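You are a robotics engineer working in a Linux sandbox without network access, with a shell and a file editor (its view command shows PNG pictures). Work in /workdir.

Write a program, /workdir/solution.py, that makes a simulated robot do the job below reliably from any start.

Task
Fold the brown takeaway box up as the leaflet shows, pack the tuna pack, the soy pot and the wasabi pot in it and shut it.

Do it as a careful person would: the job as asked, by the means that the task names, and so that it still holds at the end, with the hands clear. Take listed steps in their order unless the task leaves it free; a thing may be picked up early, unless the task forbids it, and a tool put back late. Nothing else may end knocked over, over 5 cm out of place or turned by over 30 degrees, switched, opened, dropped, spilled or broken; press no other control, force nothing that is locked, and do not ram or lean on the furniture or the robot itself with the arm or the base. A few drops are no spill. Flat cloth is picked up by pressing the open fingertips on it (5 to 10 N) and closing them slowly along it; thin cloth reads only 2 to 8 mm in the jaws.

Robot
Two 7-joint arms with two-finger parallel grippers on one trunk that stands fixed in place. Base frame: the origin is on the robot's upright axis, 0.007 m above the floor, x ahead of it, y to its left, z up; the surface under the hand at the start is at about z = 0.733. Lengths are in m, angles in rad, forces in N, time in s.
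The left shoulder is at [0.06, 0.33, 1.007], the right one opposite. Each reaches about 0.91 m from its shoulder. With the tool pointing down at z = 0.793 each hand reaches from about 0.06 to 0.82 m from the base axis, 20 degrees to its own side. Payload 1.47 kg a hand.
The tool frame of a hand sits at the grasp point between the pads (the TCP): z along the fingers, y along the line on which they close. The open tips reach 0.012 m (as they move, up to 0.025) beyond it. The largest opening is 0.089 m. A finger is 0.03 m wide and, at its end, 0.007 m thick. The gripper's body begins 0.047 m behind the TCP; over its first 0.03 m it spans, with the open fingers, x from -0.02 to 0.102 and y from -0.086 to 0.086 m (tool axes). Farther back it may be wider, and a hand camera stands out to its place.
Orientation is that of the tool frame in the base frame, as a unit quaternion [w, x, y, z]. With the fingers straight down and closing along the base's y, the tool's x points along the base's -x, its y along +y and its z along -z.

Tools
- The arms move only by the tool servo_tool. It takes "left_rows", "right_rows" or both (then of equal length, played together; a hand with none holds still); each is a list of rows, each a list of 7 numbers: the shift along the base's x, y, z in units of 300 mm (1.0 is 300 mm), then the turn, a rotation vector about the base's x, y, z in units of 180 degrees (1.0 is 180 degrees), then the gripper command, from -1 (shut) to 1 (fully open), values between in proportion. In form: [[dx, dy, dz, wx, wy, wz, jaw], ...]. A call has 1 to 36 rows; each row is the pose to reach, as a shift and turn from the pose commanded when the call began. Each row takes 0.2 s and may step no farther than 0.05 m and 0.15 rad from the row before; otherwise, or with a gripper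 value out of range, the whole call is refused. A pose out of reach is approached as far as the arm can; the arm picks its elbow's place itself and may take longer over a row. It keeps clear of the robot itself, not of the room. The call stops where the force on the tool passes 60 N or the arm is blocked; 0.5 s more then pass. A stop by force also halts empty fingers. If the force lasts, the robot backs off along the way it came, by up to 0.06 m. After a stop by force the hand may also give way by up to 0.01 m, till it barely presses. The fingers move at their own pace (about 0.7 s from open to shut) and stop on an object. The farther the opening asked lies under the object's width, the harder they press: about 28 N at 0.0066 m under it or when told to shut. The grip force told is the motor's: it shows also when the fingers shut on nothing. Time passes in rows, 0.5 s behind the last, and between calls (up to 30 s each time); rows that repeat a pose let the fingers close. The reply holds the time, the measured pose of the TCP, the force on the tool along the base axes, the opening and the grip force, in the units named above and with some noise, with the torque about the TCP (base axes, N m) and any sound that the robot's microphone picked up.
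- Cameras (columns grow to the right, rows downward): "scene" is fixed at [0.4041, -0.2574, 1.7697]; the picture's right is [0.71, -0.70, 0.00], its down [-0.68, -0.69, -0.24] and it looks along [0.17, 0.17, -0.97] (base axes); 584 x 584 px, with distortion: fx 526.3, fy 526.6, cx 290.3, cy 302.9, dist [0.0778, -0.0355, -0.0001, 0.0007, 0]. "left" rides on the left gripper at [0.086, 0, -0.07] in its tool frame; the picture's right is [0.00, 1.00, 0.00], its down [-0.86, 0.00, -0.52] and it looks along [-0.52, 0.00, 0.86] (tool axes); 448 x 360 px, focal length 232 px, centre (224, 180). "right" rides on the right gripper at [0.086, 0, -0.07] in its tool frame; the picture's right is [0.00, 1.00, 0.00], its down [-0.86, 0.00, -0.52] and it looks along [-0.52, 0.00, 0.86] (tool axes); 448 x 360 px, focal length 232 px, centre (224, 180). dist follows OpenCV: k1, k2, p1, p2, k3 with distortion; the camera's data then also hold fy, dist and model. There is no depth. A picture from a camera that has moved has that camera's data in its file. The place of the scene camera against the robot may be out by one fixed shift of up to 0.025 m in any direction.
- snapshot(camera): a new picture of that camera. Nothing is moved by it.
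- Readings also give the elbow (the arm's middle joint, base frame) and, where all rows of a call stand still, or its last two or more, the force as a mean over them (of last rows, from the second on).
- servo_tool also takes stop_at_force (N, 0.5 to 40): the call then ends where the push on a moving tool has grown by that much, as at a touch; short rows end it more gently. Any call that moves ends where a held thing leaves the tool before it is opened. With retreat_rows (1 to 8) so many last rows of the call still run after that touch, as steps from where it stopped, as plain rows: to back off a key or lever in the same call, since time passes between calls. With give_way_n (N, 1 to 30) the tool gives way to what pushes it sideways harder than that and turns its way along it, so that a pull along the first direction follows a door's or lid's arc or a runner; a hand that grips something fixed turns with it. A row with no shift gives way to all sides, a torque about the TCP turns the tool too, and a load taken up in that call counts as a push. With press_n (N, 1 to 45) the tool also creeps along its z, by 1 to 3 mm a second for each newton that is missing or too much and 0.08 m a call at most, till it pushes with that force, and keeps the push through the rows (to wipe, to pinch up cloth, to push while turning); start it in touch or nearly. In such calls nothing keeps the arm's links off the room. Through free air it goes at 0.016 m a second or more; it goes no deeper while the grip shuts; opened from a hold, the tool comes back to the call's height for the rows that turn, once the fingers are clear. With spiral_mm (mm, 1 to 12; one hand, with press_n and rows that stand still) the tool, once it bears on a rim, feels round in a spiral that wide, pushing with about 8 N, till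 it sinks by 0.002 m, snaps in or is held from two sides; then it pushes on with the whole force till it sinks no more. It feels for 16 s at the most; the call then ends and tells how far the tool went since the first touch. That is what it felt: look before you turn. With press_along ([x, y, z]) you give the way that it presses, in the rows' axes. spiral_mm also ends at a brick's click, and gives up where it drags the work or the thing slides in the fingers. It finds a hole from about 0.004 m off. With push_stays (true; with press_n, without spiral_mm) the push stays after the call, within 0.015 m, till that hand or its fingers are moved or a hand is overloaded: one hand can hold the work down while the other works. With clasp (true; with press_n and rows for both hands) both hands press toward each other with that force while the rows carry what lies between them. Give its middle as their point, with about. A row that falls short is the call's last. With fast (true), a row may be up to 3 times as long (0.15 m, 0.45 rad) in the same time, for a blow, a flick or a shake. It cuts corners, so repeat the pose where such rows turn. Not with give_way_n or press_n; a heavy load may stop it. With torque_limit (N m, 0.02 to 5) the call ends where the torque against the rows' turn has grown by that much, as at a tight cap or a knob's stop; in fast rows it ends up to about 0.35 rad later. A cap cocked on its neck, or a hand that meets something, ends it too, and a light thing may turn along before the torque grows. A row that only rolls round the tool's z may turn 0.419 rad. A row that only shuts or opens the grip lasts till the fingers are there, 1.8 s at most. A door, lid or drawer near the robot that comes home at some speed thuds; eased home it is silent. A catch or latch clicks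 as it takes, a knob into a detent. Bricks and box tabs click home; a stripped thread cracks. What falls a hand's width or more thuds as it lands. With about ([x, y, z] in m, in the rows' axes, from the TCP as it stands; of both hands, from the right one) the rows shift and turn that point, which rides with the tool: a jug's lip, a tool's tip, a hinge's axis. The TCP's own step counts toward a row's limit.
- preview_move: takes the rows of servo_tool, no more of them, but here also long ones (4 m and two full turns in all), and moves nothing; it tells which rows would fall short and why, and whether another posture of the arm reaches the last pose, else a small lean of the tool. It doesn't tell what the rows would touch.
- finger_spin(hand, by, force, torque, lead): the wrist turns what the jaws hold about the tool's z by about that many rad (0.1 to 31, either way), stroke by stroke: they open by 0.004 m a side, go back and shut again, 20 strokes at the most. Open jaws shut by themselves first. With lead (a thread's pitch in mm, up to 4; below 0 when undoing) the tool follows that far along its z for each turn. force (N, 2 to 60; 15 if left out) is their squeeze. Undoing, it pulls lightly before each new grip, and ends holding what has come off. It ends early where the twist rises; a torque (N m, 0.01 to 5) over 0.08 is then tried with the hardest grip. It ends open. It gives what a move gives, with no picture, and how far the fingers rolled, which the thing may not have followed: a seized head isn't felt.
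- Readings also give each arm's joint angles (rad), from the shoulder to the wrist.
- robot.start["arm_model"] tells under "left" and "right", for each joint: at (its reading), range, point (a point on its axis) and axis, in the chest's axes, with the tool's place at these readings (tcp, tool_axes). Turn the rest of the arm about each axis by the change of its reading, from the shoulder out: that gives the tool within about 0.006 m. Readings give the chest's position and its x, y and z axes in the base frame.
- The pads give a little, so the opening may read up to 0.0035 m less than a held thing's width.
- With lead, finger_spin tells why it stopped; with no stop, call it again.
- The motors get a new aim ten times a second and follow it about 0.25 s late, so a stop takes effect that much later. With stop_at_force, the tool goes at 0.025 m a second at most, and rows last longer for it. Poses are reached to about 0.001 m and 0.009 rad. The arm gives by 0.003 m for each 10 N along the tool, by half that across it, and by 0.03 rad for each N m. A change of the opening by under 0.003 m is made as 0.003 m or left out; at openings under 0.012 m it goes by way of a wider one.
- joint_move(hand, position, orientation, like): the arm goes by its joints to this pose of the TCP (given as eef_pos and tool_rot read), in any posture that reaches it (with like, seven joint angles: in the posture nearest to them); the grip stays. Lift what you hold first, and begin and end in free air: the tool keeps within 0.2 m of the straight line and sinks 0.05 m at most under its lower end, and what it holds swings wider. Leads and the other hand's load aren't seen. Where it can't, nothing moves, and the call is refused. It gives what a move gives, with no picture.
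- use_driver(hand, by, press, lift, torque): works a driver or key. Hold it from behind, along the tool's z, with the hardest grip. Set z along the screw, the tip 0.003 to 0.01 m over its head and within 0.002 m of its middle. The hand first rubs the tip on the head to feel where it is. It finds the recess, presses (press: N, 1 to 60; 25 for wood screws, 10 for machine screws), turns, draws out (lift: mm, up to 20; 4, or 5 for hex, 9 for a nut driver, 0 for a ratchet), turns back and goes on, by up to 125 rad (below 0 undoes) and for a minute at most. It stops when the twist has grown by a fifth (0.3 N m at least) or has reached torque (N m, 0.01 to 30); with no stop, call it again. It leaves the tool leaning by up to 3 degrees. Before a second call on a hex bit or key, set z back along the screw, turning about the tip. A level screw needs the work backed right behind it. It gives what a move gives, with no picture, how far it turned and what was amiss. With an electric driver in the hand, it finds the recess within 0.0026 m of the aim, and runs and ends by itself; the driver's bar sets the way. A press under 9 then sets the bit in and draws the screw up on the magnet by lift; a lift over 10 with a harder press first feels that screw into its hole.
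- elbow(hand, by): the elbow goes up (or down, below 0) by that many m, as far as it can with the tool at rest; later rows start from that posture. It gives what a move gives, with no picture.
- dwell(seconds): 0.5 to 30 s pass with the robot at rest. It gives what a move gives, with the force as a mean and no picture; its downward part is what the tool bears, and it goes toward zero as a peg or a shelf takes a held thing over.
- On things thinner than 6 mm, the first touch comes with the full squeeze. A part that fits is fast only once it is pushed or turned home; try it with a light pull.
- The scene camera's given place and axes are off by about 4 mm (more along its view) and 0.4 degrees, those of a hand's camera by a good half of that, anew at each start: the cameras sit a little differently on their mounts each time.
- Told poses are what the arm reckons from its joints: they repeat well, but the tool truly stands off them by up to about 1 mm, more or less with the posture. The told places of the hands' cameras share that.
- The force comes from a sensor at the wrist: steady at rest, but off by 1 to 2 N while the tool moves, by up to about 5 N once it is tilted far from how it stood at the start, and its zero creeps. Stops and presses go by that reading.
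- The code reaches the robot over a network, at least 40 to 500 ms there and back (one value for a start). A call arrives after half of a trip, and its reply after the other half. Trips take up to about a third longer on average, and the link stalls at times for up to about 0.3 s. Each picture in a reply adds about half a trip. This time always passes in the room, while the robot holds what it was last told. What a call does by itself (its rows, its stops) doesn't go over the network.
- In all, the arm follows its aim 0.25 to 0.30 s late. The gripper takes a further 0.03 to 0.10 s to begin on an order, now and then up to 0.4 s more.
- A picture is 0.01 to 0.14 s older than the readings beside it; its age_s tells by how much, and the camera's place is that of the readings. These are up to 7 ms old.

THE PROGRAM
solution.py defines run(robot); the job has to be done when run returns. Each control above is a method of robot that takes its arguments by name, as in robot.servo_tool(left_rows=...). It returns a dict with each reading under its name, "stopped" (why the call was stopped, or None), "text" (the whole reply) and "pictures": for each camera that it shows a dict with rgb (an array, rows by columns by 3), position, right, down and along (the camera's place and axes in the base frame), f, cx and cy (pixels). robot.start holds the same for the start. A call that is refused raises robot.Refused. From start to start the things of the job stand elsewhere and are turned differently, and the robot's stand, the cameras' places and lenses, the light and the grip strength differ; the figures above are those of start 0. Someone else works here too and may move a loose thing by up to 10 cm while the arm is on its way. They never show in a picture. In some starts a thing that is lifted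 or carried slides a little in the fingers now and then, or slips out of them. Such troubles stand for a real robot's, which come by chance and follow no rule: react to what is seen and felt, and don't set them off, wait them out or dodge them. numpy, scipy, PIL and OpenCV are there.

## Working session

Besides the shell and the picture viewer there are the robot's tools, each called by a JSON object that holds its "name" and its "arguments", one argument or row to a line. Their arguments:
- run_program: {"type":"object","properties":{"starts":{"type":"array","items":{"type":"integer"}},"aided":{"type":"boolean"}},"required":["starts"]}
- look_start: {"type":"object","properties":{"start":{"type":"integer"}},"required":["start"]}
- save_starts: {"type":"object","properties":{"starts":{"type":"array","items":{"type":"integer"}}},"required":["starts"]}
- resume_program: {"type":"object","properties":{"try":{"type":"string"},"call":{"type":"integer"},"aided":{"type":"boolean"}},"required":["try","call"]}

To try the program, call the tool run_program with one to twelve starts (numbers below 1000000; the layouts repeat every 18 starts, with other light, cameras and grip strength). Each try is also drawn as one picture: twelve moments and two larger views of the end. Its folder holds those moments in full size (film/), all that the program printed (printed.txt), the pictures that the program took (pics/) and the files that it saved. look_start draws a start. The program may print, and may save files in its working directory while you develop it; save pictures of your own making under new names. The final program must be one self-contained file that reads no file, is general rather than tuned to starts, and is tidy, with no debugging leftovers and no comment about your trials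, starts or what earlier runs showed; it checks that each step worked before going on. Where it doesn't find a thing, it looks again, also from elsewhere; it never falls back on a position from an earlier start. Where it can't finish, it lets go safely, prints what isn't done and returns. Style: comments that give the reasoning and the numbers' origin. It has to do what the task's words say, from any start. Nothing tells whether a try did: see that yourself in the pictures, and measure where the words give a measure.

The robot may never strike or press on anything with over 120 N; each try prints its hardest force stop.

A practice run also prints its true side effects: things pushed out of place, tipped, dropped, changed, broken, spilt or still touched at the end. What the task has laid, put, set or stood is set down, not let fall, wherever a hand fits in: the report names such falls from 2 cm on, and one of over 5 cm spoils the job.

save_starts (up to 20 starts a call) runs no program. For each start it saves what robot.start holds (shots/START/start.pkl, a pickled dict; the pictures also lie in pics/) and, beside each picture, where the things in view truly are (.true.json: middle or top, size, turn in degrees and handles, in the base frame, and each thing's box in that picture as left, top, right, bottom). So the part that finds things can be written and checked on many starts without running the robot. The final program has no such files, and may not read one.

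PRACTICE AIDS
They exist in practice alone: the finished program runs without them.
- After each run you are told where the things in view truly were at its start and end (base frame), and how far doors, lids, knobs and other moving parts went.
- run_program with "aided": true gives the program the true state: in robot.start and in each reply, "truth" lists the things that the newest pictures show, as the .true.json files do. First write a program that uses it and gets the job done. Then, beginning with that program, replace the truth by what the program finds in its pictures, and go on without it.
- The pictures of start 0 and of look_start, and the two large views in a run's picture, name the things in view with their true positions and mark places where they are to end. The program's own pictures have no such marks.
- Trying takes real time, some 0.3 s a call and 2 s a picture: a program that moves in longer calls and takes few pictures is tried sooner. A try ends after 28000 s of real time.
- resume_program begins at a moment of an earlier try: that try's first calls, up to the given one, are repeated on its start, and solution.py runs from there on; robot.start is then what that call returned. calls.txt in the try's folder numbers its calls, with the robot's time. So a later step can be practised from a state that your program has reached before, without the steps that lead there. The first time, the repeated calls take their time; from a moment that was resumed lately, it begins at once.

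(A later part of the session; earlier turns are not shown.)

{"name": "run_program", "arguments": {
  "starts": [4067,4068,4069,4070,4071,4072,4073,4074,4075,4076,4077,4078]
}}

```text
start 4067: the program ran to its end; ended at 804 s after 396 calls; force stops 0; side effects: none; picture: runs/113_start4067/film.png
truly, at the start (base frame, m): brown takeaway box middle [0.658, -0.194, 0.742], turned 135.0 degrees; tuna pack middle [0.718, 0.102, 0.754], turned 58.0 degrees; brown takeaway box inside top [0.656, -0.195, 0.743], turned 135.0 degrees; soy pot middle [0.657, 0.14, 0.754], turned 58.0 degrees; wasabi pot middle [0.594, 0.18, 0.754], turned 58.0 degrees; brown takeaway box right lid wing middle [0.421, -0.286, 0.742], turned to 0.0 degrees (shut 90.0, open 0.0); brown takeaway box right back ear middle [0.496, -0.197, 0.742], turned to 0.1 degrees (shut 90.0, open 0.0); order tray middle [0.657, 0.14, 0.744], turned 58.0 degrees; brown takeaway box lid middle [0.495, -0.356, 0.742], turned to -0.0 degrees (shut 90.0, open 0.0); brown takeaway box back wall middle [0.574, -0.276, 0.742], turned to 0.0 degrees (shut 90.0, open 0.0); grinder nut middle [0.761, 0.366, 0.897], turned -103.0 degrees; brown takeaway box lid flap middle [0.419, -0.431, 0.742], turned to 0.0 degrees (shut 90.0, open 0.0); grinder head middle [0.761, 0.366, 0.868], turned -103.0 degrees; brown takeaway box right side middle [0.578, -0.114, 0.742], turned to 0.0 degrees (shut 90.0, open 0.0); brown takeaway box left lid wing middle [0.565, -0.43, 0.742], turned to 0.0 degrees (shut 90.0, open 0.0); grinder barrel middle [0.761, 0.366, 0.808], turned -103.0 degrees
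truly, at the end (base frame, m): brown takeaway box middle [0.497, -0.14, 0.742], turned 180.0 degrees; brown takeaway box inside top [0.497, -0.141, 0.743], turned 180.0 degrees; brown takeaway box wall top middle [0.497, -0.051, 0.793], turned to 94.7 degrees (shut 90.0, open 0.0); brown takeaway box front wall middle [0.497, -0.048, 0.768], turned to 89.5 degrees (shut 90.0, open 0.0); brown takeaway box inner wall middle [0.497, -0.055, 0.767], turned to 84.5 degrees (shut 90.0, open 0.0); brown takeaway box lid flap middle [0.497, -0.059, 0.765], turned to 87.3 degrees (shut 90.0, open 0.0); brown takeaway box back wall middle [0.497, -0.232, 0.768], turned to 89.4 degrees (shut 90.0, open 0.0); order tray middle [0.657, 0.14, 0.744], turned 58.0 degrees; brown takeaway box left back ear middle [0.555, -0.226, 0.768], turned to 94.3 degrees (shut 90.0, open 0.0); brown takeaway box lid middle [0.497, -0.145, 0.79], turned to 92.7 degrees (shut 90.0, open 0.0); brown takeaway box left lid wing middle [0.577, -0.143, 0.77], turned to 95.4 degrees (shut 90.0, open 0.0); brown takeaway box right lid wing middle [0.415, -0.143, 0.77], turned to 88.0 degrees (shut 90.0, open 0.0); brown takeaway box left side middle [0.584, -0.14, 0.768], turned to 89.8 degrees (shut 90.0, open 0.0); brown takeaway box right side middle [0.411, -0.14, 0.768], turned to 89.9 degrees (shut 90.0, open 0.0); grinder head middle [0.761, 0.366, 0.868], turned -103.0 degrees; grinder nut middle [0.761, 0.366, 0.897], turned -103.0 degrees
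truly, parts that move: brown takeaway box right lid wing turns from 90 (shut) to 0 (open) degrees: 0 at the start, 0 to 105.5 on the way, 88 at the end; brown takeaway box right back ear turns from 90 (shut) to 0 (open) degrees: 0.1 at the start, -49.1 to 158.8 on the way, 92.5 at the end; brown takeaway box lid turns from 90 (shut) to 0 (open) degrees: -0 at the start, -2 to 92.7 on the way, 92.7 at the end; brown takeaway box back wall turns from 90 (shut) to 0 (open) degrees: 0 at the start, -1.1 to 90.6 on the way, 89.4 at the end; brown takeaway box lid flap turns from 90 (shut) to 0 (open) degrees: 0 at the start, -6.1 to 127.1 on the way, 87.3 at the end; brown takeaway box right side turns from 90 (shut) to 0 (open) degrees: 0 at the start, 0 to 152 on the way, 89.9 at the end; brown takeaway box left lid wing turns from 90 (shut) to 0 (open) degrees: 0 at the start, 0 to 163.6 on the way, 95.4 at the end; brown takeaway box left back ear turns from 90 (shut) to 0 (open) degrees: 0.1 at the start, -31.9 to 162.5 on the way, 94.3 at the end
The box is folded, packed and shut.

start 4068: the program ran to its end; ended at 817 s after 394 calls; force stops 0; side effects: none; picture: runs/113_start4068/film.png
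truly, at the start (base frame, m): brown takeaway box middle [0.651, -0.216, 0.735], turned 171.0 degrees; tuna pack middle [0.569, 0.059, 0.747], turned -7.0 degrees; brown takeaway box inside top [0.651, -0.218, 0.736], turned 171.0 degrees; soy pot middle [0.578, 0.136, 0.747], turned -7.0 degrees; wasabi pot middle [0.587, 0.215, 0.747], turned -7.0 degrees; grinder nut middle [0.561, 0.351, 0.896], turned -85.0 degrees; grinder head middle [0.561, 0.351, 0.866], turned -85.0 degrees; grinder barrel middle [0.561, 0.351, 0.803], turned -85.0 degrees; order tray middle [0.578, 0.136, 0.737], turned -7.0 degrees; brown takeaway box right back ear middle [0.522, -0.315, 0.735], turned to 0.1 degrees (shut 90.0, open 0.0); brown takeaway box right side middle [0.54, -0.199, 0.735], turned to 0.0 degrees (shut 90.0, open 0.0); grinder foot middle [0.561, 0.351, 0.815], turned -85.0 degrees; brown takeaway box right lid wing middle [0.515, -0.431, 0.735], turned to 0.0 degrees (shut 90.0, open 0.0); brown takeaway box back wall middle [0.633, -0.332, 0.735], turned to 0.0 degrees (shut 90.0, open 0.0); brown takeaway box right front ear middle [0.558, -0.083, 0.735], turned to -0.0 degrees (shut 90.0, open 0.0); brown takeaway box lid middle [0.616, -0.443, 0.735], turned to -0.0 degrees (shut 90.0, open 0.0)
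truly, at the end (base frame, m): brown takeaway box middle [0.48, -0.14, 0.735], turned 179.0 degrees; brown takeaway box inside top [0.48, -0.142, 0.736], turned 179.0 degrees; brown takeaway box wall top middle [0.482, -0.051, 0.785], turned to 94.9 degrees (shut 90.0, open 0.0); brown takeaway box front wall middle [0.482, -0.048, 0.76], turned to 89.5 degrees (shut 90.0, open 0.0); brown takeaway box inner wall middle [0.482, -0.055, 0.76], turned to 84.3 degrees (shut 90.0, open 0.0); order tray middle [0.578, 0.136, 0.737], turned -7.0 degrees; brown takeaway box back wall middle [0.479, -0.232, 0.76], turned to 89.4 degrees (shut 90.0, open 0.0); brown takeaway box left back ear middle [0.537, -0.228, 0.76], turned to 93.1 degrees (shut 90.0, open 0.0); brown takeaway box lid middle [0.48, -0.145, 0.782], turned to 92.8 degrees (shut 90.0, open 0.0); brown takeaway box left lid wing middle [0.56, -0.144, 0.762], turned to 95.4 degrees (shut 90.0, open 0.0); brown takeaway box right lid wing middle [0.398, -0.141, 0.762], turned to 88.0 degrees (shut 90.0, open 0.0); brown takeaway box left side middle [0.567, -0.142, 0.76], turned to 89.9 degrees (shut 90.0, open 0.0); brown takeaway box right side middle [0.394, -0.138, 0.76], turned to 89.9 degrees (shut 90.0, open 0.0); grinder head middle [0.561, 0.351, 0.866], turned -85.0 degrees; grinder nut middle [0.561, 0.351, 0.896], turned -85.0 degrees; grinder barrel middle [0.561, 0.351, 0.803], turned -85.0 degrees
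truly, parts that move: brown takeaway box right back ear turns from 90 (shut) to 0 (open) degrees: 0.1 at the start, -49.5 to 155.4 on the way, 90.5 at the end; brown takeaway box right side turns from 90 (shut) to 0 (open) degrees: 0 at the start, 0 to 152.2 on the way, 89.9 at the end; brown takeaway box right lid wing turns from 90 (shut) to 0 (open) degrees: 0 at the start, -0.1 to 104 on the way, 88 at the end; brown takeaway box back wall turns from 90 (shut) to 0 (open) degrees: 0 at the start, 0 to 90.5 on the way, 89.4 at the end; brown takeaway box right front ear turns from 90 (shut) to 0 (open) degrees: -0 at the start, -49.5 to 139.5 on the way, 89.6 at the end; brown takeaway box lid turns from 90 (shut) to 0 (open) degrees: -0 at the start, -3.2 to 92.8 on the way, 92.8 at the end; brown takeaway box left back ear turns from 90 (shut) to 0 (open) degrees: 0.1 at the start, -39.3 to 160.5 on the way, 93.1 at the end; brown takeaway box front wall turns from 90 (shut) to 0 (open) degrees: 0.1 at the start, -0.1 to 91.4 on the way, 89.5 at the end
The box is folded, packed and shut.

start 4069: the program ran to its end; ended at 857 s after 402 calls; force stops 0; side effects: none; picture: runs/113_start4069/film.png
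truly, at the start (base frame, m): brown takeaway box middle [0.523, -0.13, 0.746], turned 177.0 degrees; tuna pack middle [0.501, 0.191, 0.758], turned 39.0 degrees; brown takeaway box inside top [0.523, -0.132, 0.747], turned 177.0 degrees; soy pot middle [0.457, 0.244, 0.759], turned 39.0 degrees; wasabi pot middle [0.412, 0.3, 0.759], turned 39.0 degrees; grinder nut middle [0.415, 0.442, 0.911], turned -87.0 degrees; grinder head middle [0.415, 0.442, 0.88], turned -87.0 degrees; order tray middle [0.457, 0.244, 0.748], turned 39.0 degrees; grinder barrel middle [0.415, 0.442, 0.816], turned -87.0 degrees; brown takeaway box right side middle [0.411, -0.125, 0.746], turned to 0.0 degrees (shut 90.0, open 0.0); grinder foot middle [0.415, 0.442, 0.828], turned -87.0 degrees; brown takeaway box right front ear middle [0.417, -0.007, 0.746], turned to -0.0 degrees (shut 90.0, open 0.0); brown takeaway box right back ear middle [0.406, -0.241, 0.746], turned to 0.1 degrees (shut 90.0, open 0.0); brown takeaway box inner wall middle [0.532, 0.044, 0.746], turned to 0.0 degrees (shut 90.0, open 0.0); brown takeaway box front wall middle [0.529, -0.013, 0.746], turned to 0.1 degrees (shut 90.0, open 0.0); brown takeaway box wall top middle [0.531, 0.016, 0.746], turned to 0.0 degrees (shut 90.0, open 0.0)
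truly, at the end (base frame, m): brown takeaway box middle [0.462, -0.143, 0.746], turned 180.0 degrees; brown takeaway box wall top middle [0.462, -0.055, 0.797], turned to 94.4 degrees (shut 90.0, open 0.0); brown takeaway box front wall middle [0.462, -0.051, 0.772], turned to 89.5 degrees (shut 90.0, open 0.0); brown takeaway box inner wall middle [0.462, -0.058, 0.771], turned to 84.7 degrees (shut 90.0, open 0.0); brown takeaway box back wall middle [0.462, -0.235, 0.772], turned to 89.1 degrees (shut 90.0, open 0.0); brown takeaway box left back ear middle [0.52, -0.23, 0.772], turned to 93.6 degrees (shut 90.0, open 0.0); order tray middle [0.457, 0.244, 0.748], turned 39.0 degrees; brown takeaway box lid middle [0.462, -0.149, 0.794], turned to 93.1 degrees (shut 90.0, open 0.0); brown takeaway box left lid wing middle [0.542, -0.146, 0.774], turned to 95.9 degrees (shut 90.0, open 0.0); brown takeaway box right lid wing middle [0.379, -0.146, 0.774], turned to 87.9 degrees (shut 90.0, open 0.0); brown takeaway box left side middle [0.549, -0.143, 0.772], turned to 89.7 degrees (shut 90.0, open 0.0); brown takeaway box right side middle [0.376, -0.143, 0.772], turned to 89.7 degrees (shut 90.0, open 0.0); box leaflet middle [0.802, 0.043, 0.877], turned -87.0 degrees; grinder head middle [0.415, 0.442, 0.88], turned -87.0 degrees; grinder nut middle [0.415, 0.442, 0.911], turned -87.0 degrees; grinder barrel middle [0.415, 0.442, 0.816], turned -87.0 degrees
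truly, parts that move: brown takeaway box right side turns from 90 (shut) to 0 (open) degrees: 0 at the start, 0 to 150.6 on the way, 89.7 at the end; brown takeaway box right front ear turns from 90 (shut) to 0 (open) degrees: -0 at the start, -44.1 to 138.9 on the way, 89.6 at the end; brown takeaway box right back ear turns from 90 (shut) to 0 (open) degrees: 0.1 at the start, -44 to 157.8 on the way, 92 at the end; brown takeaway box inner wall turns from 90 (shut) to 0 (open) degrees: 0 at the start, 0 to 109.3 on the way, 84.7 at the end; brown takeaway box front wall turns from 90 (shut) to 0 (open) degrees: 0.1 at the start, -0.2 to 91.9 on the way, 89.5 at the end; brown takeaway box wall top turns from 90 (shut) to 0 (open) degrees: 0 at the start, 0 to 97.6 on the way, 94.4 at the end; brown takeaway box back wall turns from 90 (shut) to 0 (open) degrees: 0 at the start, -0.6 to 90.6 on the way, 89.1 at the end; brown takeaway box lid turns from 90 (shut) to 0 (open) degrees: -0 at the start, -2.3 to 93.1 on the way, 93.1 at the end
The soy pot is not in the hand; looking for it again.
The box is folded, packed and shut.

start 4070: the program ran to its end; ended at 791 s after 399 calls; force stops 0; side effects: none; picture: runs/113_start4070/film.png
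truly, at the start (base frame, m): brown takeaway box middle [0.525, -0.243, 0.745], turned 120.0 degrees; tuna pack middle [0.475, 0.22, 0.757], turned -129.0 degrees; brown takeaway box inside top [0.524, -0.244, 0.746], turned 120.0 degrees; soy pot middle [0.532, 0.174, 0.758], turned -129.0 degrees; wasabi pot middle [0.593, 0.126, 0.758], turned -129.0 degrees; brown takeaway box right back ear middle [0.368, -0.204, 0.745], turned to 0.1 degrees (shut 90.0, open 0.0); brown takeaway box back wall middle [0.423, -0.301, 0.745], turned to 0.0 degrees (shut 90.0, open 0.0); brown takeaway box right side middle [0.47, -0.146, 0.745], turned to 0.0 degrees (shut 90.0, open 0.0); brown takeaway box right lid wing middle [0.273, -0.27, 0.745], turned to 0.0 degrees (shut 90.0, open 0.0); brown takeaway box lid middle [0.326, -0.357, 0.745], turned to -0.0 degrees (shut 90.0, open 0.0); brown takeaway box left back ear middle [0.479, -0.398, 0.745], turned to 0.1 degrees (shut 90.0, open 0.0); brown takeaway box right front ear middle [0.572, -0.088, 0.745], turned to -0.0 degrees (shut 90.0, open 0.0); brown takeaway box left side middle [0.581, -0.341, 0.745], turned to 0.0 degrees (shut 90.0, open 0.0); brown takeaway box front wall middle [0.627, -0.185, 0.745], turned to 0.1 degrees (shut 90.0, open 0.0); order tray middle [0.532, 0.174, 0.747], turned -129.0 degrees; brown takeaway box left lid wing middle [0.374, -0.447, 0.745], turned to 0.0 degrees (shut 90.0, open 0.0)
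truly, at the end (base frame, m): brown takeaway box middle [0.462, -0.139, 0.745], turned 180.0 degrees; brown takeaway box wall top middle [0.463, -0.051, 0.796], turned to 94.9 degrees (shut 90.0, open 0.0); brown takeaway box front wall middle [0.463, -0.047, 0.77], turned to 89.5 degrees (shut 90.0, open 0.0); brown takeaway box inner wall middle [0.463, -0.055, 0.77], turned to 84.3 degrees (shut 90.0, open 0.0); order tray middle [0.532, 0.174, 0.747], turned -129.0 degrees; brown takeaway box back wall middle [0.461, -0.232, 0.77], turned to 88.4 degrees (shut 90.0, open 0.0); brown takeaway box left back ear middle [0.519, -0.226, 0.77], turned to 93.2 degrees (shut 90.0, open 0.0); brown takeaway box lid middle [0.462, -0.146, 0.792], turned to 93.8 degrees (shut 90.0, open 0.0); brown takeaway box left lid wing middle [0.542, -0.144, 0.773], turned to 95.8 degrees (shut 90.0, open 0.0); brown takeaway box right side middle [0.375, -0.139, 0.77], turned to 89.8 degrees (shut 90.0, open 0.0); brown takeaway box left side middle [0.549, -0.14, 0.77], turned to 89.9 degrees (shut 90.0, open 0.0); grinder head middle [0.593, 0.416, 0.876], turned -97.0 degrees; grinder nut middle [0.593, 0.416, 0.906], turned -97.0 degrees; grinder barrel middle [0.593, 0.416, 0.813], turned -97.0 degrees; grinder foot middle [0.593, 0.416, 0.825], turned -97.0 degrees
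truly, parts that move: brown takeaway box right back ear turns from 90 (shut) to 0 (open) degrees: 0.1 at the start, -45.3 to 158.8 on the way, 92.4 at the end; brown takeaway box back wall turns from 90 (shut) to 0 (open) degrees: 0 at the start, -0.5 to 90.6 on the way, 88.4 at the end; brown takeaway box right side turns from 90 (shut) to 0 (open) degrees: 0 at the start, 0 to 151 on the way, 89.8 at the end; brown takeaway box right lid wing turns from 90 (shut) to 0 (open) degrees: 0 at the start, 0 to 103.5 on the way, 88 at the end; brown takeaway box lid turns from 90 (shut) to 0 (open) degrees: -0 at the start, -2.3 to 93.8 on the way, 93.8 at the end; brown takeaway box left back ear turns from 90 (shut) to 0 (open) degrees: 0.1 at the start, -55 to 160.3 on the way, 93.2 at the end; brown takeaway box right front ear turns from 90 (shut) to 0 (open) degrees: -0 at the start, -45.3 to 139.9 on the way, 89.6 at the end; brown takeaway box left side turns from 90 (shut) to 0 (open) degrees: 0 at the start, 0 to 154.2 on the way, 89.9 at the end
The box is folded, packed and shut.

start 4071: the program ran to its end; ended at 795 s after 395 calls; force stops 0; side effects: none; picture: runs/113_start4071/film.png
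truly, at the start (base frame, m): brown takeaway box middle [0.624, -0.213, 0.733], turned 170.0 degrees; tuna pack middle [0.55, 0.186, 0.745], turned 154.0 degrees; brown takeaway box inside top [0.624, -0.215, 0.734], turned 170.0 degrees; soy pot middle [0.516, 0.118, 0.747], turned 154.0 degrees; wasabi pot middle [0.482, 0.047, 0.747], turned 154.0 degrees; grinder nut middle [0.486, 0.323, 0.886], turned -83.0 degrees; grinder head middle [0.486, 0.323, 0.857], turned -83.0 degrees; brown takeaway box right side middle [0.514, -0.194, 0.733], turned to -0.0 degrees (shut 90.0, open 0.0); brown takeaway box right front ear middle [0.534, -0.078, 0.733], turned to 0.0 degrees (shut 90.0, open 0.0); grinder barrel middle [0.486, 0.323, 0.798], turned -83.0 degrees; brown takeaway box right back ear middle [0.494, -0.309, 0.733], turned to 0.1 degrees (shut 90.0, open 0.0); brown takeaway box front wall middle [0.644, -0.097, 0.733], turned to 0.1 degrees (shut 90.0, open 0.0); brown takeaway box wall top middle [0.649, -0.069, 0.733], turned to 0.0 degrees (shut 90.0, open 0.0); grinder foot middle [0.486, 0.323, 0.809], turned -83.0 degrees; brown takeaway box back wall middle [0.605, -0.329, 0.733], turned to 0.1 degrees (shut 90.0, open 0.0); order tray middle [0.516, 0.118, 0.735], turned 154.0 degrees
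truly, at the end (base frame, m): brown takeaway box middle [0.465, -0.154, 0.733], turned 179.0 degrees; brown takeaway box inside top [0.465, -0.156, 0.734], turned 179.0 degrees; brown takeaway box wall top middle [0.466, -0.066, 0.784], turned to 94.8 degrees (shut 90.0, open 0.0); order tray middle [0.516, 0.118, 0.735], turned 154.0 degrees; brown takeaway box front wall middle [0.466, -0.062, 0.759], turned to 89.5 degrees (shut 90.0, open 0.0); brown takeaway box inner wall middle [0.466, -0.07, 0.758], turned to 84.3 degrees (shut 90.0, open 0.0); brown takeaway box lid flap middle [0.466, -0.073, 0.756], turned to 87.8 degrees (shut 90.0, open 0.0); brown takeaway box back wall middle [0.464, -0.246, 0.759], turned to 89.9 degrees (shut 90.0, open 0.0); brown takeaway box left back ear middle [0.522, -0.242, 0.758], turned to 93.0 degrees (shut 90.0, open 0.0); brown takeaway box lid middle [0.465, -0.159, 0.781], turned to 92.3 degrees (shut 90.0, open 0.0); brown takeaway box right side middle [0.378, -0.153, 0.759], turned to 89.8 degrees (shut 90.0, open 0.0); brown takeaway box right lid wing middle [0.382, -0.156, 0.761], turned to 87.9 degrees (shut 90.0, open 0.0); brown takeaway box left lid wing middle [0.545, -0.158, 0.761], turned to 96.2 degrees (shut 90.0, open 0.0); brown takeaway box left side middle [0.552, -0.155, 0.759], turned to 89.8 degrees (shut 90.0, open 0.0); grinder head middle [0.486, 0.323, 0.857], turned -83.0 degrees; worn burr middle [0.392, 0.438, 0.744], turned -83.0 degrees
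truly, parts that move: brown takeaway box right side turns from 90 (shut) to 0 (open) degrees: -0 at the start, -0 to 151.4 on the way, 89.8 at the end; brown takeaway box right front ear turns from 90 (shut) to 0 (open) degrees: 0 at the start, -47 to 140.8 on the way, 89.6 at the end; brown takeaway box right back ear turns from 90 (shut) to 0 (open) degrees: 0.1 at the start, -47 to 158.1 on the way, 91.8 at the end; brown takeaway box front wall turns from 90 (shut) to 0 (open) degrees: 0.1 at the start, -0.5 to 91.2 on the way, 89.5 at the end; brown takeaway box wall top turns from 90 (shut) to 0 (open) degrees: 0 at the start, 0 to 97.5 on the way, 94.8 at the end; brown takeaway box back wall turns from 90 (shut) to 0 (open) degrees: 0.1 at the start, 0 to 90.6 on the way, 89.9 at the end; brown takeaway box inner wall turns from 90 (shut) to 0 (open) degrees: 0 at the start, 0 to 109.1 on the way, 84.3 at the end; brown takeaway box right lid wing turns from 90 (shut) to 0 (open) degrees: 0 at the start, 0 to 103.9 on the way, 87.9 at the end
The box is folded, packed and shut.

start 4072: the program ran to its end; ended at 871 s after 422 calls; force stops 0; side effects: none; picture: runs/113_start4072/film.png
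truly, at the start (base frame, m): brown takeaway box middle [0.472, -0.328, 0.741], turned 141.0 degrees; tuna pack middle [0.615, 0.114, 0.754], turned 121.0 degrees; brown takeaway box inside top [0.47, -0.329, 0.742], turned 141.0 degrees; soy pot middle [0.555, 0.078, 0.753], turned 121.0 degrees; wasabi pot middle [0.493, 0.041, 0.753], turned 121.0 degrees; brown takeaway box right side middle [0.384, -0.257, 0.741], turned to -0.0 degrees (shut 90.0, open 0.0); brown takeaway box front wall middle [0.545, -0.236, 0.741], turned to 0.1 degrees (shut 90.0, open 0.0); brown takeaway box right front ear middle [0.458, -0.166, 0.741], turned to 0.0 degrees (shut 90.0, open 0.0); brown takeaway box wall top middle [0.563, -0.214, 0.741], turned to 0.0 degrees (shut 90.0, open 0.0); brown takeaway box back wall middle [0.398, -0.419, 0.741], turned to 0.1 degrees (shut 90.0, open 0.0); brown takeaway box inner wall middle [0.581, -0.192, 0.741], turned to 0.0 degrees (shut 90.0, open 0.0); brown takeaway box left side middle [0.559, -0.398, 0.741], turned to -0.0 degrees (shut 90.0, open 0.0); brown takeaway box right back ear middle [0.311, -0.349, 0.741], turned to 0.1 degrees (shut 90.0, open 0.0); brown takeaway box left front ear middle [0.632, -0.306, 0.741], turned to 0.0 degrees (shut 90.0, open 0.0); brown takeaway box left back ear middle [0.486, -0.489, 0.741], turned to 0.1 degrees (shut 90.0, open 0.0); grinder nut middle [0.551, 0.285, 0.902], turned -99.0 degrees
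truly, at the end (base frame, m): brown takeaway box middle [0.467, -0.178, 0.741], turned -179.0 degrees; brown takeaway box wall top middle [0.465, -0.089, 0.791], turned to 94.9 degrees (shut 90.0, open 0.0); brown takeaway box front wall middle [0.465, -0.086, 0.766], turned to 89.5 degrees (shut 90.0, open 0.0); order tray middle [0.555, 0.078, 0.743], turned 121.0 degrees; brown takeaway box inner wall middle [0.465, -0.093, 0.766], turned to 84.3 degrees (shut 90.0, open 0.0); brown takeaway box back wall middle [0.468, -0.27, 0.766], turned to 88.3 degrees (shut 90.0, open 0.0); brown takeaway box left back ear middle [0.526, -0.264, 0.766], turned to 93.3 degrees (shut 90.0, open 0.0); brown takeaway box lid middle [0.467, -0.184, 0.788], turned to 93.8 degrees (shut 90.0, open 0.0); brown takeaway box left side middle [0.553, -0.177, 0.766], turned to 90.1 degrees (shut 90.0, open 0.0); brown takeaway box left lid wing middle [0.547, -0.18, 0.768], turned to 93.9 degrees (shut 90.0, open 0.0); brown takeaway box right side middle [0.38, -0.179, 0.766], turned to 89.8 degrees (shut 90.0, open 0.0); brown takeaway box right lid wing middle [0.384, -0.183, 0.768], turned to 87.9 degrees (shut 90.0, open 0.0); grinder barrel middle [0.551, 0.285, 0.809], turned -99.0 degrees; grinder foot middle [0.551, 0.285, 0.821], turned -99.0 degrees; worn burr middle [0.491, 0.421, 0.753], turned -99.0 degrees; spares dish middle [0.491, 0.421, 0.745], turned -99.0 degrees
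truly, parts that move: brown takeaway box right side turns from 90 (shut) to 0 (open) degrees: -0 at the start, -0 to 151.3 on the way, 89.8 at the end; brown takeaway box front wall turns from 90 (shut) to 0 (open) degrees: 0.1 at the start, -0.6 to 91.1 on the way, 89.5 at the end; brown takeaway box right front ear turns from 90 (shut) to 0 (open) degrees: 0 at the start, -46.4 to 139.3 on the way, 89.6 at the end; brown takeaway box wall top turns from 90 (shut) to 0 (open) degrees: 0 at the start, 0 to 97.4 on the way, 94.9 at the end; brown takeaway box back wall turns from 90 (shut) to 0 (open) degrees: 0.1 at the start, 0 to 90.6 on the way, 88.3 at the end; brown takeaway box inner wall turns from 90 (shut) to 0 (open) degrees: 0 at the start, 0 to 108.9 on the way, 84.3 at the end; brown takeaway box left side turns from 90 (shut) to 0 (open) degrees: -0 at the start, -0 to 152.9 on the way, 90.1 at the end; brown takeaway box right back ear turns from 90 (shut) to 0 (open) degrees: 0.1 at the start, -46.3 to 157.6 on the way, 91.6 at the end
Trouble: the fingers are caught on the table or on a panel's edge
The wasabi pot is not in the hand; looking for it again.
The box is folded, packed and shut.

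start 4073: the program ran to its end; ended at 843 s after 427 calls; force stops 0; side effects: none; picture: runs/113_start4073/film.png
truly, at the start (base frame, m): brown takeaway box middle [0.553, -0.114, 0.751], turned -152.0 degrees; tuna pack middle [0.662, 0.31, 0.763], turned 132.0 degrees; brown takeaway box inside top [0.554, -0.115, 0.753], turned -152.0 degrees; soy pot middle [0.609, 0.262, 0.763], turned 132.0 degrees; wasabi pot middle [0.554, 0.212, 0.763], turned 132.0 degrees; brown takeaway box right side middle [0.454, -0.167, 0.751], turned to 0.0 degrees (shut 90.0, open 0.0); brown takeaway box right front ear middle [0.399, -0.064, 0.751], turned to -0.0 degrees (shut 90.0, open 0.0); brown takeaway box front wall middle [0.497, -0.011, 0.751], turned to 0.1 degrees (shut 90.0, open 0.0); brown takeaway box right back ear middle [0.51, -0.27, 0.751], turned to 0.1 degrees (shut 90.0, open 0.0); brown takeaway box wall top middle [0.483, 0.015, 0.751], turned to 0.0 degrees (shut 90.0, open 0.0); brown takeaway box inner wall middle [0.47, 0.04, 0.751], turned to 0.0 degrees (shut 90.0, open 0.0); brown takeaway box back wall middle [0.609, -0.217, 0.751], turned to 0.0 degrees (shut 90.0, open 0.0); brown takeaway box left side middle [0.652, -0.06, 0.751], turned to 0.0 degrees (shut 90.0, open 0.0); brown takeaway box left front ear middle [0.596, 0.043, 0.751], turned to -0.0 degrees (shut 90.0, open 0.0); grinder nut middle [0.519, 0.488, 0.903], turned -83.0 degrees; grinder head middle [0.519, 0.488, 0.875], turned -83.0 degrees
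truly, at the end (base frame, m): brown takeaway box middle [0.464, -0.143, 0.751], turned 179.0 degrees; brown takeaway box inside top [0.464, -0.144, 0.753], turned 179.0 degrees; brown takeaway box wall top middle [0.465, -0.054, 0.802], turned to 92.9 degrees (shut 90.0, open 0.0); brown takeaway box front wall middle [0.465, -0.051, 0.777], turned to 89.5 degrees (shut 90.0, open 0.0); brown takeaway box inner wall middle [0.465, -0.058, 0.777], turned to 86.3 degrees (shut 90.0, open 0.0); brown takeaway box lid flap middle [0.465, -0.062, 0.777], turned to 86.2 degrees (shut 90.0, open 0.0); brown takeaway box back wall middle [0.463, -0.235, 0.777], turned to 87.8 degrees (shut 90.0, open 0.0); brown takeaway box left back ear middle [0.521, -0.231, 0.777], turned to 91.2 degrees (shut 90.0, open 0.0); brown takeaway box lid middle [0.464, -0.15, 0.8], turned to 93.5 degrees (shut 90.0, open 0.0); brown takeaway box left lid wing middle [0.545, -0.148, 0.78], turned to 92.1 degrees (shut 90.0, open 0.0); brown takeaway box right lid wing middle [0.381, -0.146, 0.78], turned to 87.9 degrees (shut 90.0, open 0.0); brown takeaway box left side middle [0.551, -0.144, 0.777], turned to 89.5 degrees (shut 90.0, open 0.0); brown takeaway box right side middle [0.377, -0.142, 0.777], turned to 89.5 degrees (shut 90.0, open 0.0); order tray middle [0.609, 0.262, 0.753], turned 132.0 degrees; grinder head middle [0.519, 0.488, 0.875], turned -83.0 degrees; grinder nut middle [0.519, 0.488, 0.903], turned -83.0 degrees
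truly, parts that move: brown takeaway box right side turns from 90 (shut) to 0 (open) degrees: 0 at the start, 0 to 148.7 on the way, 89.5 at the end; brown takeaway box right front ear turns from 90 (shut) to 0 (open) degrees: -0 at the start, -35.7 to 139 on the way, 89.6 at the end; brown takeaway box front wall turns from 90 (shut) to 0 (open) degrees: 0.1 at the start, -0.1 to 92.1 on the way, 89.5 at the end; brown takeaway box right back ear turns from 90 (shut) to 0 (open) degrees: 0.1 at the start, -35.7 to 156.9 on the way, 91 at the end; brown takeaway box wall top turns from 90 (shut) to 0 (open) degrees: 0 at the start, 0 to 96.9 on the way, 92.9 at the end; brown takeaway box inner wall turns from 90 (shut) to 0 (open) degrees: 0 at the start, 0 to 104.7 on the way, 86.3 at the end; brown takeaway box back wall turns from 90 (shut) to 0 (open) degrees: 0 at the start, -3.6 to 90.6 on the way, 87.8 at the end; brown takeaway box left side turns from 90 (shut) to 0 (open) degrees: 0 at the start, 0 to 146.8 on the way, 89.5 at the end
Trouble: the far back ear is caught
The wasabi pot is not in the hand; looking for it again.
The box is folded, packed and shut.

start 4074: the program ran to its end; ended at 841 s after 397 calls; force stops 0; side effects: none; picture: runs/113_start4074/film.png
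truly, at the start (base frame, m): brown takeaway box middle [0.517, -0.226, 0.734], turned -176.0 degrees; tuna pack middle [0.454, 0.145, 0.747], turned -59.0 degrees; brown takeaway box inside top [0.517, -0.228, 0.735], turned -176.0 degrees; soy pot middle [0.517, 0.183, 0.747], turned -59.0 degrees; wasabi pot middle [0.583, 0.222, 0.747], turned -59.0 degrees; grinder nut middle [0.543, 0.394, 0.896], turned -93.0 degrees; grinder head middle [0.543, 0.394, 0.866], turned -93.0 degrees; brown takeaway box right front ear middle [0.397, -0.117, 0.734], turned to -0.0 degrees (shut 90.0, open 0.0); brown takeaway box front wall middle [0.509, -0.109, 0.734], turned to 0.1 degrees (shut 90.0, open 0.0); brown takeaway box wall top middle [0.506, -0.081, 0.734], turned to 0.0 degrees (shut 90.0, open 0.0); brown takeaway box inner wall middle [0.504, -0.052, 0.734], turned to 0.0 degrees (shut 90.0, open 0.0); brown takeaway box right side middle [0.405, -0.235, 0.734], turned to 0.0 degrees (shut 90.0, open 0.0); order tray middle [0.517, 0.183, 0.736], turned -59.0 degrees; grinder barrel middle [0.543, 0.394, 0.803], turned -93.0 degrees; brown takeaway box left front ear middle [0.62, -0.101, 0.734], turned to -0.0 degrees (shut 90.0, open 0.0); brown takeaway box left side middle [0.629, -0.218, 0.734], turned to 0.0 degrees (shut 90.0, open 0.0)
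truly, at the end (base frame, m): brown takeaway box middle [0.461, -0.139, 0.734], turned 180.0 degrees; brown takeaway box wall top middle [0.462, -0.05, 0.785], turned to 94.8 degrees (shut 90.0, open 0.0); brown takeaway box front wall middle [0.462, -0.047, 0.76], turned to 89.5 degrees (shut 90.0, open 0.0); brown takeaway box inner wall middle [0.462, -0.054, 0.759], turned to 84.3 degrees (shut 90.0, open 0.0); order tray middle [0.517, 0.183, 0.736], turned -59.0 degrees; brown takeaway box back wall middle [0.461, -0.231, 0.76], turned to 88.0 degrees (shut 90.0, open 0.0); brown takeaway box left back ear middle [0.519, -0.226, 0.759], turned to 91.7 degrees (shut 90.0, open 0.0); brown takeaway box lid middle [0.461, -0.145, 0.782], turned to 94.1 degrees (shut 90.0, open 0.0); brown takeaway box left lid wing middle [0.542, -0.143, 0.762], turned to 94.8 degrees (shut 90.0, open 0.0); brown takeaway box right lid wing middle [0.379, -0.142, 0.762], turned to 88.0 degrees (shut 90.0, open 0.0); brown takeaway box left side middle [0.548, -0.139, 0.76], turned to 89.8 degrees (shut 90.0, open 0.0); brown takeaway box right side middle [0.375, -0.138, 0.76], turned to 89.8 degrees (shut 90.0, open 0.0); box leaflet middle [0.885, -0.043, 0.865], turned -93.0 degrees
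truly, parts that move: brown takeaway box right front ear turns from 90 (shut) to 0 (open) degrees: -0 at the start, -42.4 to 139.6 on the way, 89.6 at the end; brown takeaway box front wall turns from 90 (shut) to 0 (open) degrees: 0.1 at the start, -0.1 to 91.3 on the way, 89.5 at the end; brown takeaway box wall top turns from 90 (shut) to 0 (open) degrees: 0 at the start, 0 to 97.7 on the way, 94.8 at the end; brown takeaway box inner wall turns from 90 (shut) to 0 (open) degrees: 0 at the start, 0 to 100 on the way, 84.3 at the end; brown takeaway box right side turns from 90 (shut) to 0 (open) degrees: 0 at the start, 0 to 150.2 on the way, 89.8 at the end; brown takeaway box left front ear turns from 90 (shut) to 0 (open) degrees: -0 at the start, -31.4 to 140 on the way, 89.6 at the end; brown takeaway box left side turns from 90 (shut) to 0 (open) degrees: 0 at the start, 0 to 147.8 on the way, 89.8 at the end; brown takeaway box back wall turns from 90 (shut) to 0 (open) degrees: 0 at the start, 0 to 90.6 on the way, 88 at the end
The box is folded, packed and shut.

start 4075: the program ran to its end; ended at 841 s after 397 calls; force stops 0; side effects: none; picture: runs/113_start4075/film.png
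truly, at the start (base frame, m): brown takeaway box middle [0.594, -0.25, 0.737], turned 162.0 degrees; tuna pack middle [0.487, 0.045, 0.749], turned 14.0 degrees; brown takeaway box inside top [0.594, -0.252, 0.739], turned 162.0 degrees; soy pot middle [0.47, 0.118, 0.75], turned 14.0 degrees; wasabi pot middle [0.451, 0.195, 0.75], turned 14.0 degrees; grinder nut middle [0.522, 0.342, 0.887], turned -88.0 degrees; grinder head middle [0.522, 0.342, 0.859], turned -88.0 degrees; grinder barrel middle [0.522, 0.342, 0.801], turned -88.0 degrees; grinder foot middle [0.522, 0.342, 0.812], turned -88.0 degrees; order tray middle [0.47, 0.118, 0.74], turned 14.0 degrees; brown takeaway box right side middle [0.487, -0.216, 0.737], turned to -0.0 degrees (shut 90.0, open 0.0); brown takeaway box right back ear middle [0.452, -0.328, 0.738], turned to 0.1 degrees (shut 90.0, open 0.0); brown takeaway box back wall middle [0.559, -0.362, 0.738], turned to 0.1 degrees (shut 90.0, open 0.0); brown takeaway box right front ear middle [0.523, -0.104, 0.738], turned to 0.0 degrees (shut 90.0, open 0.0); brown takeaway box front wall middle [0.629, -0.138, 0.738], turned to 0.1 degrees (shut 90.0, open 0.0); brown takeaway box right lid wing middle [0.427, -0.441, 0.738], turned to 0.0 degrees (shut 90.0, open 0.0)
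truly, at the end (base frame, m): brown takeaway box middle [0.461, -0.15, 0.737], turned -180.0 degrees; brown takeaway box inside top [0.461, -0.152, 0.739], turned -180.0 degrees; order tray middle [0.47, 0.118, 0.74], turned 14.0 degrees; brown takeaway box wall top middle [0.461, -0.062, 0.788], turned to 94.8 degrees (shut 90.0, open 0.0); brown takeaway box front wall middle [0.461, -0.058, 0.763], turned to 89.5 degrees (shut 90.0, open 0.0); brown takeaway box inner wall middle [0.461, -0.066, 0.763], turned to 84.4 degrees (shut 90.0, open 0.0); brown takeaway box back wall middle [0.462, -0.242, 0.763], turned to 89.2 degrees (shut 90.0, open 0.0); brown takeaway box left back ear middle [0.52, -0.236, 0.763], turned to 94.2 degrees (shut 90.0, open 0.0); brown takeaway box lid middle [0.461, -0.156, 0.786], turned to 92.8 degrees (shut 90.0, open 0.0); brown takeaway box left lid wing middle [0.542, -0.153, 0.766], turned to 94.3 degrees (shut 90.0, open 0.0); brown takeaway box right lid wing middle [0.379, -0.154, 0.766], turned to 88.0 degrees (shut 90.0, open 0.0); brown takeaway box left side middle [0.548, -0.15, 0.763], turned to 89.8 degrees (shut 90.0, open 0.0); brown takeaway box right side middle [0.375, -0.151, 0.763], turned to 89.8 degrees (shut 90.0, open 0.0); grinder head middle [0.522, 0.342, 0.859], turned -88.0 degrees; grinder nut middle [0.522, 0.342, 0.887], turned -88.0 degrees; worn burr middle [0.437, 0.464, 0.749], turned -88.0 degrees
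truly, parts that move: brown takeaway box right side turns from 90 (shut) to 0 (open) degrees: -0 at the start, -0 to 153 on the way, 89.8 at the end; brown takeaway box right back ear turns from 90 (shut) to 0 (open) degrees: 0.1 at the start, -52.8 to 158.5 on the way, 92.2 at the end; brown takeaway box back wall turns from 90 (shut) to 0 (open) degrees: 0.1 at the start, -1.2 to 90.6 on the way, 89.2 at the end; brown takeaway box right front ear turns from 90 (shut) to 0 (open) degrees: 0 at the start, -52.8 to 140.9 on the way, 89.6 at the end; brown takeaway box front wall turns from 90 (shut) to 0 (open) degrees: 0.1 at the start, -0.1 to 91.1 on the way, 89.5 at the end; brown takeaway box right lid wing turns from 90 (shut) to 0 (open) degrees: 0 at the start, 0 to 104.6 on the way, 88 at the end; brown takeaway box left side turns from 90 (shut) to 0 (open) degrees: -0 at the start, -0 to 148.2 on the way, 89.8 at the end; brown takeaway box lid turns from 90 (shut) to 0 (open) degrees: -0.1 at the start, -2.5 to 92.8 on the way, 92.8 at the end
The box is folded, packed and shut.

start 4076: the program ran to its end; ended at 787 s after 398 calls; force stops 0; side effects: none; picture: runs/113_start4076/film.png
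truly, at the start (base frame, m): brown takeaway box middle [0.608, -0.201, 0.751], turned -175.0 degrees; tuna pack middle [0.591, 0.202, 0.763], turned -154.0 degrees; brown takeaway box inside top [0.608, -0.203, 0.752], turned -175.0 degrees; soy pot middle [0.622, 0.138, 0.764], turned -154.0 degrees; wasabi pot middle [0.654, 0.071, 0.764], turned -154.0 degrees; grinder nut middle [0.711, 0.317, 0.902], turned -98.0 degrees; grinder head middle [0.711, 0.317, 0.874], turned -98.0 degrees; brown takeaway box right back ear middle [0.508, -0.328, 0.751], turned to 0.1 degrees (shut 90.0, open 0.0); grinder barrel middle [0.711, 0.317, 0.815], turned -98.0 degrees; brown takeaway box right side middle [0.497, -0.212, 0.751], turned to 0.0 degrees (shut 90.0, open 0.0); order tray middle [0.622, 0.138, 0.753], turned -154.0 degrees; brown takeaway box back wall middle [0.619, -0.318, 0.751], turned to 0.0 degrees (shut 90.0, open 0.0); grinder foot middle [0.711, 0.317, 0.826], turned -98.0 degrees; brown takeaway box right lid wing middle [0.529, -0.442, 0.751], turned to 0.0 degrees (shut 90.0, open 0.0); brown takeaway box right front ear middle [0.486, -0.095, 0.751], turned to -0.0 degrees (shut 90.0, open 0.0); brown takeaway box lid middle [0.63, -0.429, 0.751], turned to -0.0 degrees (shut 90.0, open 0.0)
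truly, at the end (base frame, m): brown takeaway box middle [0.516, -0.136, 0.751], turned 180.0 degrees; brown takeaway box inside top [0.516, -0.138, 0.752], turned 180.0 degrees; brown takeaway box wall top middle [0.516, -0.048, 0.802], turned to 94.9 degrees (shut 90.0, open 0.0); brown takeaway box front wall middle [0.516, -0.044, 0.777], turned to 89.5 degrees (shut 90.0, open 0.0); brown takeaway box inner wall middle [0.516, -0.052, 0.776], turned to 84.3 degrees (shut 90.0, open 0.0); brown takeaway box lid flap middle [0.516, -0.056, 0.774], turned to 86.5 degrees (shut 90.0, open 0.0); order tray middle [0.622, 0.138, 0.753], turned -155.0 degrees; brown takeaway box back wall middle [0.516, -0.228, 0.776], turned to 88.7 degrees (shut 90.0, open 0.0); brown takeaway box left back ear middle [0.574, -0.223, 0.776], turned to 92.7 degrees (shut 90.0, open 0.0); brown takeaway box lid middle [0.516, -0.142, 0.798], turned to 93.5 degrees (shut 90.0, open 0.0); brown takeaway box left lid wing middle [0.596, -0.14, 0.779], turned to 96.7 degrees (shut 90.0, open 0.0); brown takeaway box left side middle [0.602, -0.137, 0.776], turned to 89.9 degrees (shut 90.0, open 0.0); brown takeaway box right side middle [0.429, -0.136, 0.776], turned to 89.8 degrees (shut 90.0, open 0.0); brown takeaway box right lid wing middle [0.433, -0.14, 0.778], turned to 88.0 degrees (shut 90.0, open 0.0); grinder head middle [0.711, 0.317, 0.874], turned -98.0 degrees; grinder nut middle [0.711, 0.317, 0.902], turned -98.0 degrees
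truly, parts that move: brown takeaway box right back ear turns from 90 (shut) to 0 (open) degrees: 0.1 at the start, -59.3 to 157.3 on the way, 91.6 at the end; brown takeaway box right side turns from 90 (shut) to 0 (open) degrees: 0 at the start, 0 to 154.9 on the way, 89.8 at the end; brown takeaway box back wall turns from 90 (shut) to 0 (open) degrees: 0 at the start, -0.2 to 90.6 on the way, 88.7 at the end; brown takeaway box right lid wing turns from 90 (shut) to 0 (open) degrees: 0 at the start, -0.2 to 104.9 on the way, 88 at the end; brown takeaway box right front ear turns from 90 (shut) to 0 (open) degrees: -0 at the start, -59.3 to 141.1 on the way, 89.6 at the end; brown takeaway box lid turns from 90 (shut) to 0 (open) degrees: -0 at the start, -2.5 to 93.5 on the way, 93.5 at the end; brown takeaway box front wall turns from 90 (shut) to 0 (open) degrees: 0.1 at the start, -0.2 to 90.9 on the way, 89.5 at the end; brown takeaway box inner wall turns from 90 (shut) to 0 (open) degrees: 0 at the start, 0 to 101.1 on the way, 84.3 at the end
The box is folded, packed and shut.

start 4077: the program ran to its end; ended at 817 s after 392 calls; force stops 0; side effects: none; picture: runs/113_start4077/film.png
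truly, at the start (base frame, m): brown takeaway box middle [0.513, -0.206, 0.75], turned 149.0 degrees; tuna pack middle [0.718, 0.115, 0.763], turned 69.0 degrees; brown takeaway box inside top [0.512, -0.208, 0.751], turned 149.0 degrees; soy pot middle [0.654, 0.14, 0.764], turned 69.0 degrees; wasabi pot middle [0.589, 0.166, 0.764], turned 69.0 degrees; grinder nut middle [0.571, 0.386, 0.914], turned -91.0 degrees; grinder head middle [0.571, 0.386, 0.884], turned -91.0 degrees; grinder barrel middle [0.571, 0.386, 0.82], turned -91.0 degrees; grinder foot middle [0.571, 0.386, 0.832], turned -91.0 degrees; brown takeaway box back wall middle [0.452, -0.307, 0.75], turned to 0.0 degrees (shut 90.0, open 0.0); brown takeaway box right side middle [0.417, -0.148, 0.75], turned to 0.0 degrees (shut 90.0, open 0.0); brown takeaway box right back ear middle [0.356, -0.248, 0.75], turned to 0.1 degrees (shut 90.0, open 0.0); order tray middle [0.654, 0.14, 0.752], turned 69.0 degrees; brown takeaway box left side middle [0.609, -0.264, 0.75], turned to 0.0 degrees (shut 90.0, open 0.0); brown takeaway box left back ear middle [0.548, -0.364, 0.75], turned to 0.1 degrees (shut 90.0, open 0.0); worn burr middle [0.494, 0.512, 0.762], turned -91.0 degrees
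truly, at the end (base frame, m): brown takeaway box middle [0.46, -0.146, 0.75], turned -180.0 degrees; brown takeaway box inside top [0.46, -0.147, 0.751], turned -180.0 degrees; brown takeaway box wall top middle [0.46, -0.057, 0.801], turned to 94.8 degrees (shut 90.0, open 0.0); brown takeaway box front wall middle [0.46, -0.054, 0.775], turned to 89.5 degrees (shut 90.0, open 0.0); brown takeaway box inner wall middle [0.46, -0.061, 0.775], turned to 84.3 degrees (shut 90.0, open 0.0); brown takeaway box lid flap middle [0.46, -0.064, 0.773], turned to 88.7 degrees (shut 90.0, open 0.0); brown takeaway box back wall middle [0.46, -0.237, 0.775], turned to 90.5 degrees (shut 90.0, open 0.0); brown takeaway box left back ear middle [0.518, -0.232, 0.775], turned to 92.2 degrees (shut 90.0, open 0.0); brown takeaway box lid middle [0.46, -0.15, 0.798], turned to 91.6 degrees (shut 90.0, open 0.0); order tray middle [0.654, 0.14, 0.752], turned 69.0 degrees; brown takeaway box left lid wing middle [0.54, -0.147, 0.778], turned to 95.5 degrees (shut 90.0, open 0.0); brown takeaway box right lid wing middle [0.377, -0.148, 0.778], turned to 88.0 degrees (shut 90.0, open 0.0); brown takeaway box left side middle [0.547, -0.145, 0.775], turned to 89.8 degrees (shut 90.0, open 0.0); brown takeaway box right side middle [0.373, -0.146, 0.775], turned to 89.8 degrees (shut 90.0, open 0.0); grinder head middle [0.571, 0.386, 0.884], turned -91.0 degrees; grinder nut middle [0.571, 0.386, 0.914], turned -91.0 degrees
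truly, parts that move: brown takeaway box back wall turns from 90 (shut) to 0 (open) degrees: 0 at the start, 0 to 90.6 on the way, 90.5 at the end; brown takeaway box right side turns from 90 (shut) to 0 (open) degrees: 0 at the start, 0 to 153 on the way, 89.8 at the end; brown takeaway box right back ear turns from 90 (shut) to 0 (open) degrees: 0.1 at the start, -52.6 to 157.8 on the way, 91.7 at the end; brown takeaway box left side turns from 90 (shut) to 0 (open) degrees: 0 at the start, 0 to 149.4 on the way, 89.8 at the end; brown takeaway box left back ear turns from 90 (shut) to 0 (open) degrees: 0.1 at the start, -37.8 to 158.5 on the way, 92.2 at the end; brown takeaway box front wall turns from 90 (shut) to 0 (open) degrees: 0.1 at the start, -0.1 to 91.6 on the way, 89.5 at the end; brown takeaway box lid turns from 90 (shut) to 0 (open) degrees: -0 at the start, -2.8 to 91.6 on the way, 91.6 at the end; brown takeaway box left lid wing turns from 90 (shut) to 0 (open) degrees: 0 at the start, 0 to 163.2 on the way, 95.5 at the end
The box is folded, packed and shut.

start 4078: the program ran to its end; ended at 876 s after 397 calls; force stops 0; side effects: none; picture: runs/113_start4078/film.png
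truly, at the start (base frame, m): brown takeaway box middle [0.492, -0.196, 0.746], turned -180.0 degrees; tuna pack middle [0.492, 0.07, 0.759], turned 14.0 degrees; brown takeaway box inside top [0.492, -0.198, 0.747], turned -180.0 degrees; soy pot middle [0.476, 0.136, 0.759], turned 14.0 degrees; wasabi pot middle [0.459, 0.204, 0.759], turned 14.0 degrees; brown takeaway box right side middle [0.38, -0.196, 0.746], turned to 0.0 degrees (shut 90.0, open 0.0); grinder nut middle [0.461, 0.352, 0.902], turned -87.0 degrees; brown takeaway box front wall middle [0.492, -0.079, 0.746], turned to 0.1 degrees (shut 90.0, open 0.0); brown takeaway box back wall middle [0.493, -0.314, 0.746], turned to 0.0 degrees (shut 90.0, open 0.0); brown takeaway box left side middle [0.605, -0.196, 0.746], turned to 0.0 degrees (shut 90.0, open 0.0); brown takeaway box wall top middle [0.492, -0.05, 0.746], turned to 0.0 degrees (shut 90.0, open 0.0); brown takeaway box right front ear middle [0.38, -0.079, 0.746], turned to -0.0 degrees (shut 90.0, open 0.0); brown takeaway box right back ear middle [0.381, -0.313, 0.746], turned to 0.1 degrees (shut 90.0, open 0.0); grinder head middle [0.461, 0.352, 0.873], turned -87.0 degrees; brown takeaway box inner wall middle [0.492, -0.022, 0.746], turned to 0.0 degrees (shut 90.0, open 0.0); brown takeaway box left front ear middle [0.604, -0.079, 0.746], turned to -0.0 degrees (shut 90.0, open 0.0)
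truly, at the end (base frame, m): brown takeaway box middle [0.464, -0.143, 0.746], turned -180.0 degrees; order tray middle [0.476, 0.136, 0.748], turned 14.0 degrees; brown takeaway box wall top middle [0.463, -0.054, 0.797], turned to 94.9 degrees (shut 90.0, open 0.0); brown takeaway box front wall middle [0.463, -0.051, 0.771], turned to 89.5 degrees (shut 90.0, open 0.0); brown takeaway box inner wall middle [0.463, -0.058, 0.771], turned to 84.3 degrees (shut 90.0, open 0.0); brown takeaway box back wall middle [0.464, -0.235, 0.771], turned to 89.8 degrees (shut 90.0, open 0.0); brown takeaway box left back ear middle [0.522, -0.229, 0.771], turned to 93.3 degrees (shut 90.0, open 0.0); brown takeaway box lid middle [0.464, -0.148, 0.793], turned to 92.4 degrees (shut 90.0, open 0.0); brown takeaway box left lid wing middle [0.543, -0.145, 0.774], turned to 95.9 degrees (shut 90.0, open 0.0); brown takeaway box right lid wing middle [0.381, -0.146, 0.773], turned to 88.0 degrees (shut 90.0, open 0.0); brown takeaway box left side middle [0.55, -0.142, 0.771], turned to 90.0 degrees (shut 90.0, open 0.0); brown takeaway box right side middle [0.377, -0.144, 0.771], turned to 89.9 degrees (shut 90.0, open 0.0); grinder head middle [0.461, 0.352, 0.873], turned -87.0 degrees; grinder barrel middle [0.461, 0.352, 0.812], turned -87.0 degrees; grinder foot middle [0.461, 0.352, 0.824], turned -87.0 degrees; box leaflet middle [0.847, -0.048, 0.877], turned -87.0 degrees
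truly, parts that move: brown takeaway box right side turns from 90 (shut) to 0 (open) degrees: 0 at the start, 0 to 154.8 on the way, 89.9 at the end; brown takeaway box front wall turns from 90 (shut) to 0 (open) degrees: 0.1 at the start, -0.2 to 91 on the way, 89.5 at the end; brown takeaway box back wall turns from 90 (shut) to 0 (open) degrees: 0 at the start, -0.5 to 90.6 on the way, 89.8 at the end; brown takeaway box left side turns from 90 (shut) to 0 (open) degrees: 0 at the start, 0 to 152.3 on the way, 90 at the end; brown takeaway box wall top turns from 90 (shut) to 0 (open) degrees: 0 at the start, 0 to 97.2 on the way, 94.9 at the end; brown takeaway box right front ear turns from 90 (shut) to 0 (open) degrees: -0 at the start, -58.4 to 140.6 on the way, 89.6 at the end; brown takeaway box right back ear turns from 90 (shut) to 0 (open) degrees: 0.1 at the start, -58.3 to 158.7 on the way, 92.5 at the end; brown takeaway box inner wall turns from 90 (shut) to 0 (open) degrees: 0 at the start, 0 to 100.3 on the way, 84.3 at the end
The box is folded, packed and shut.
```

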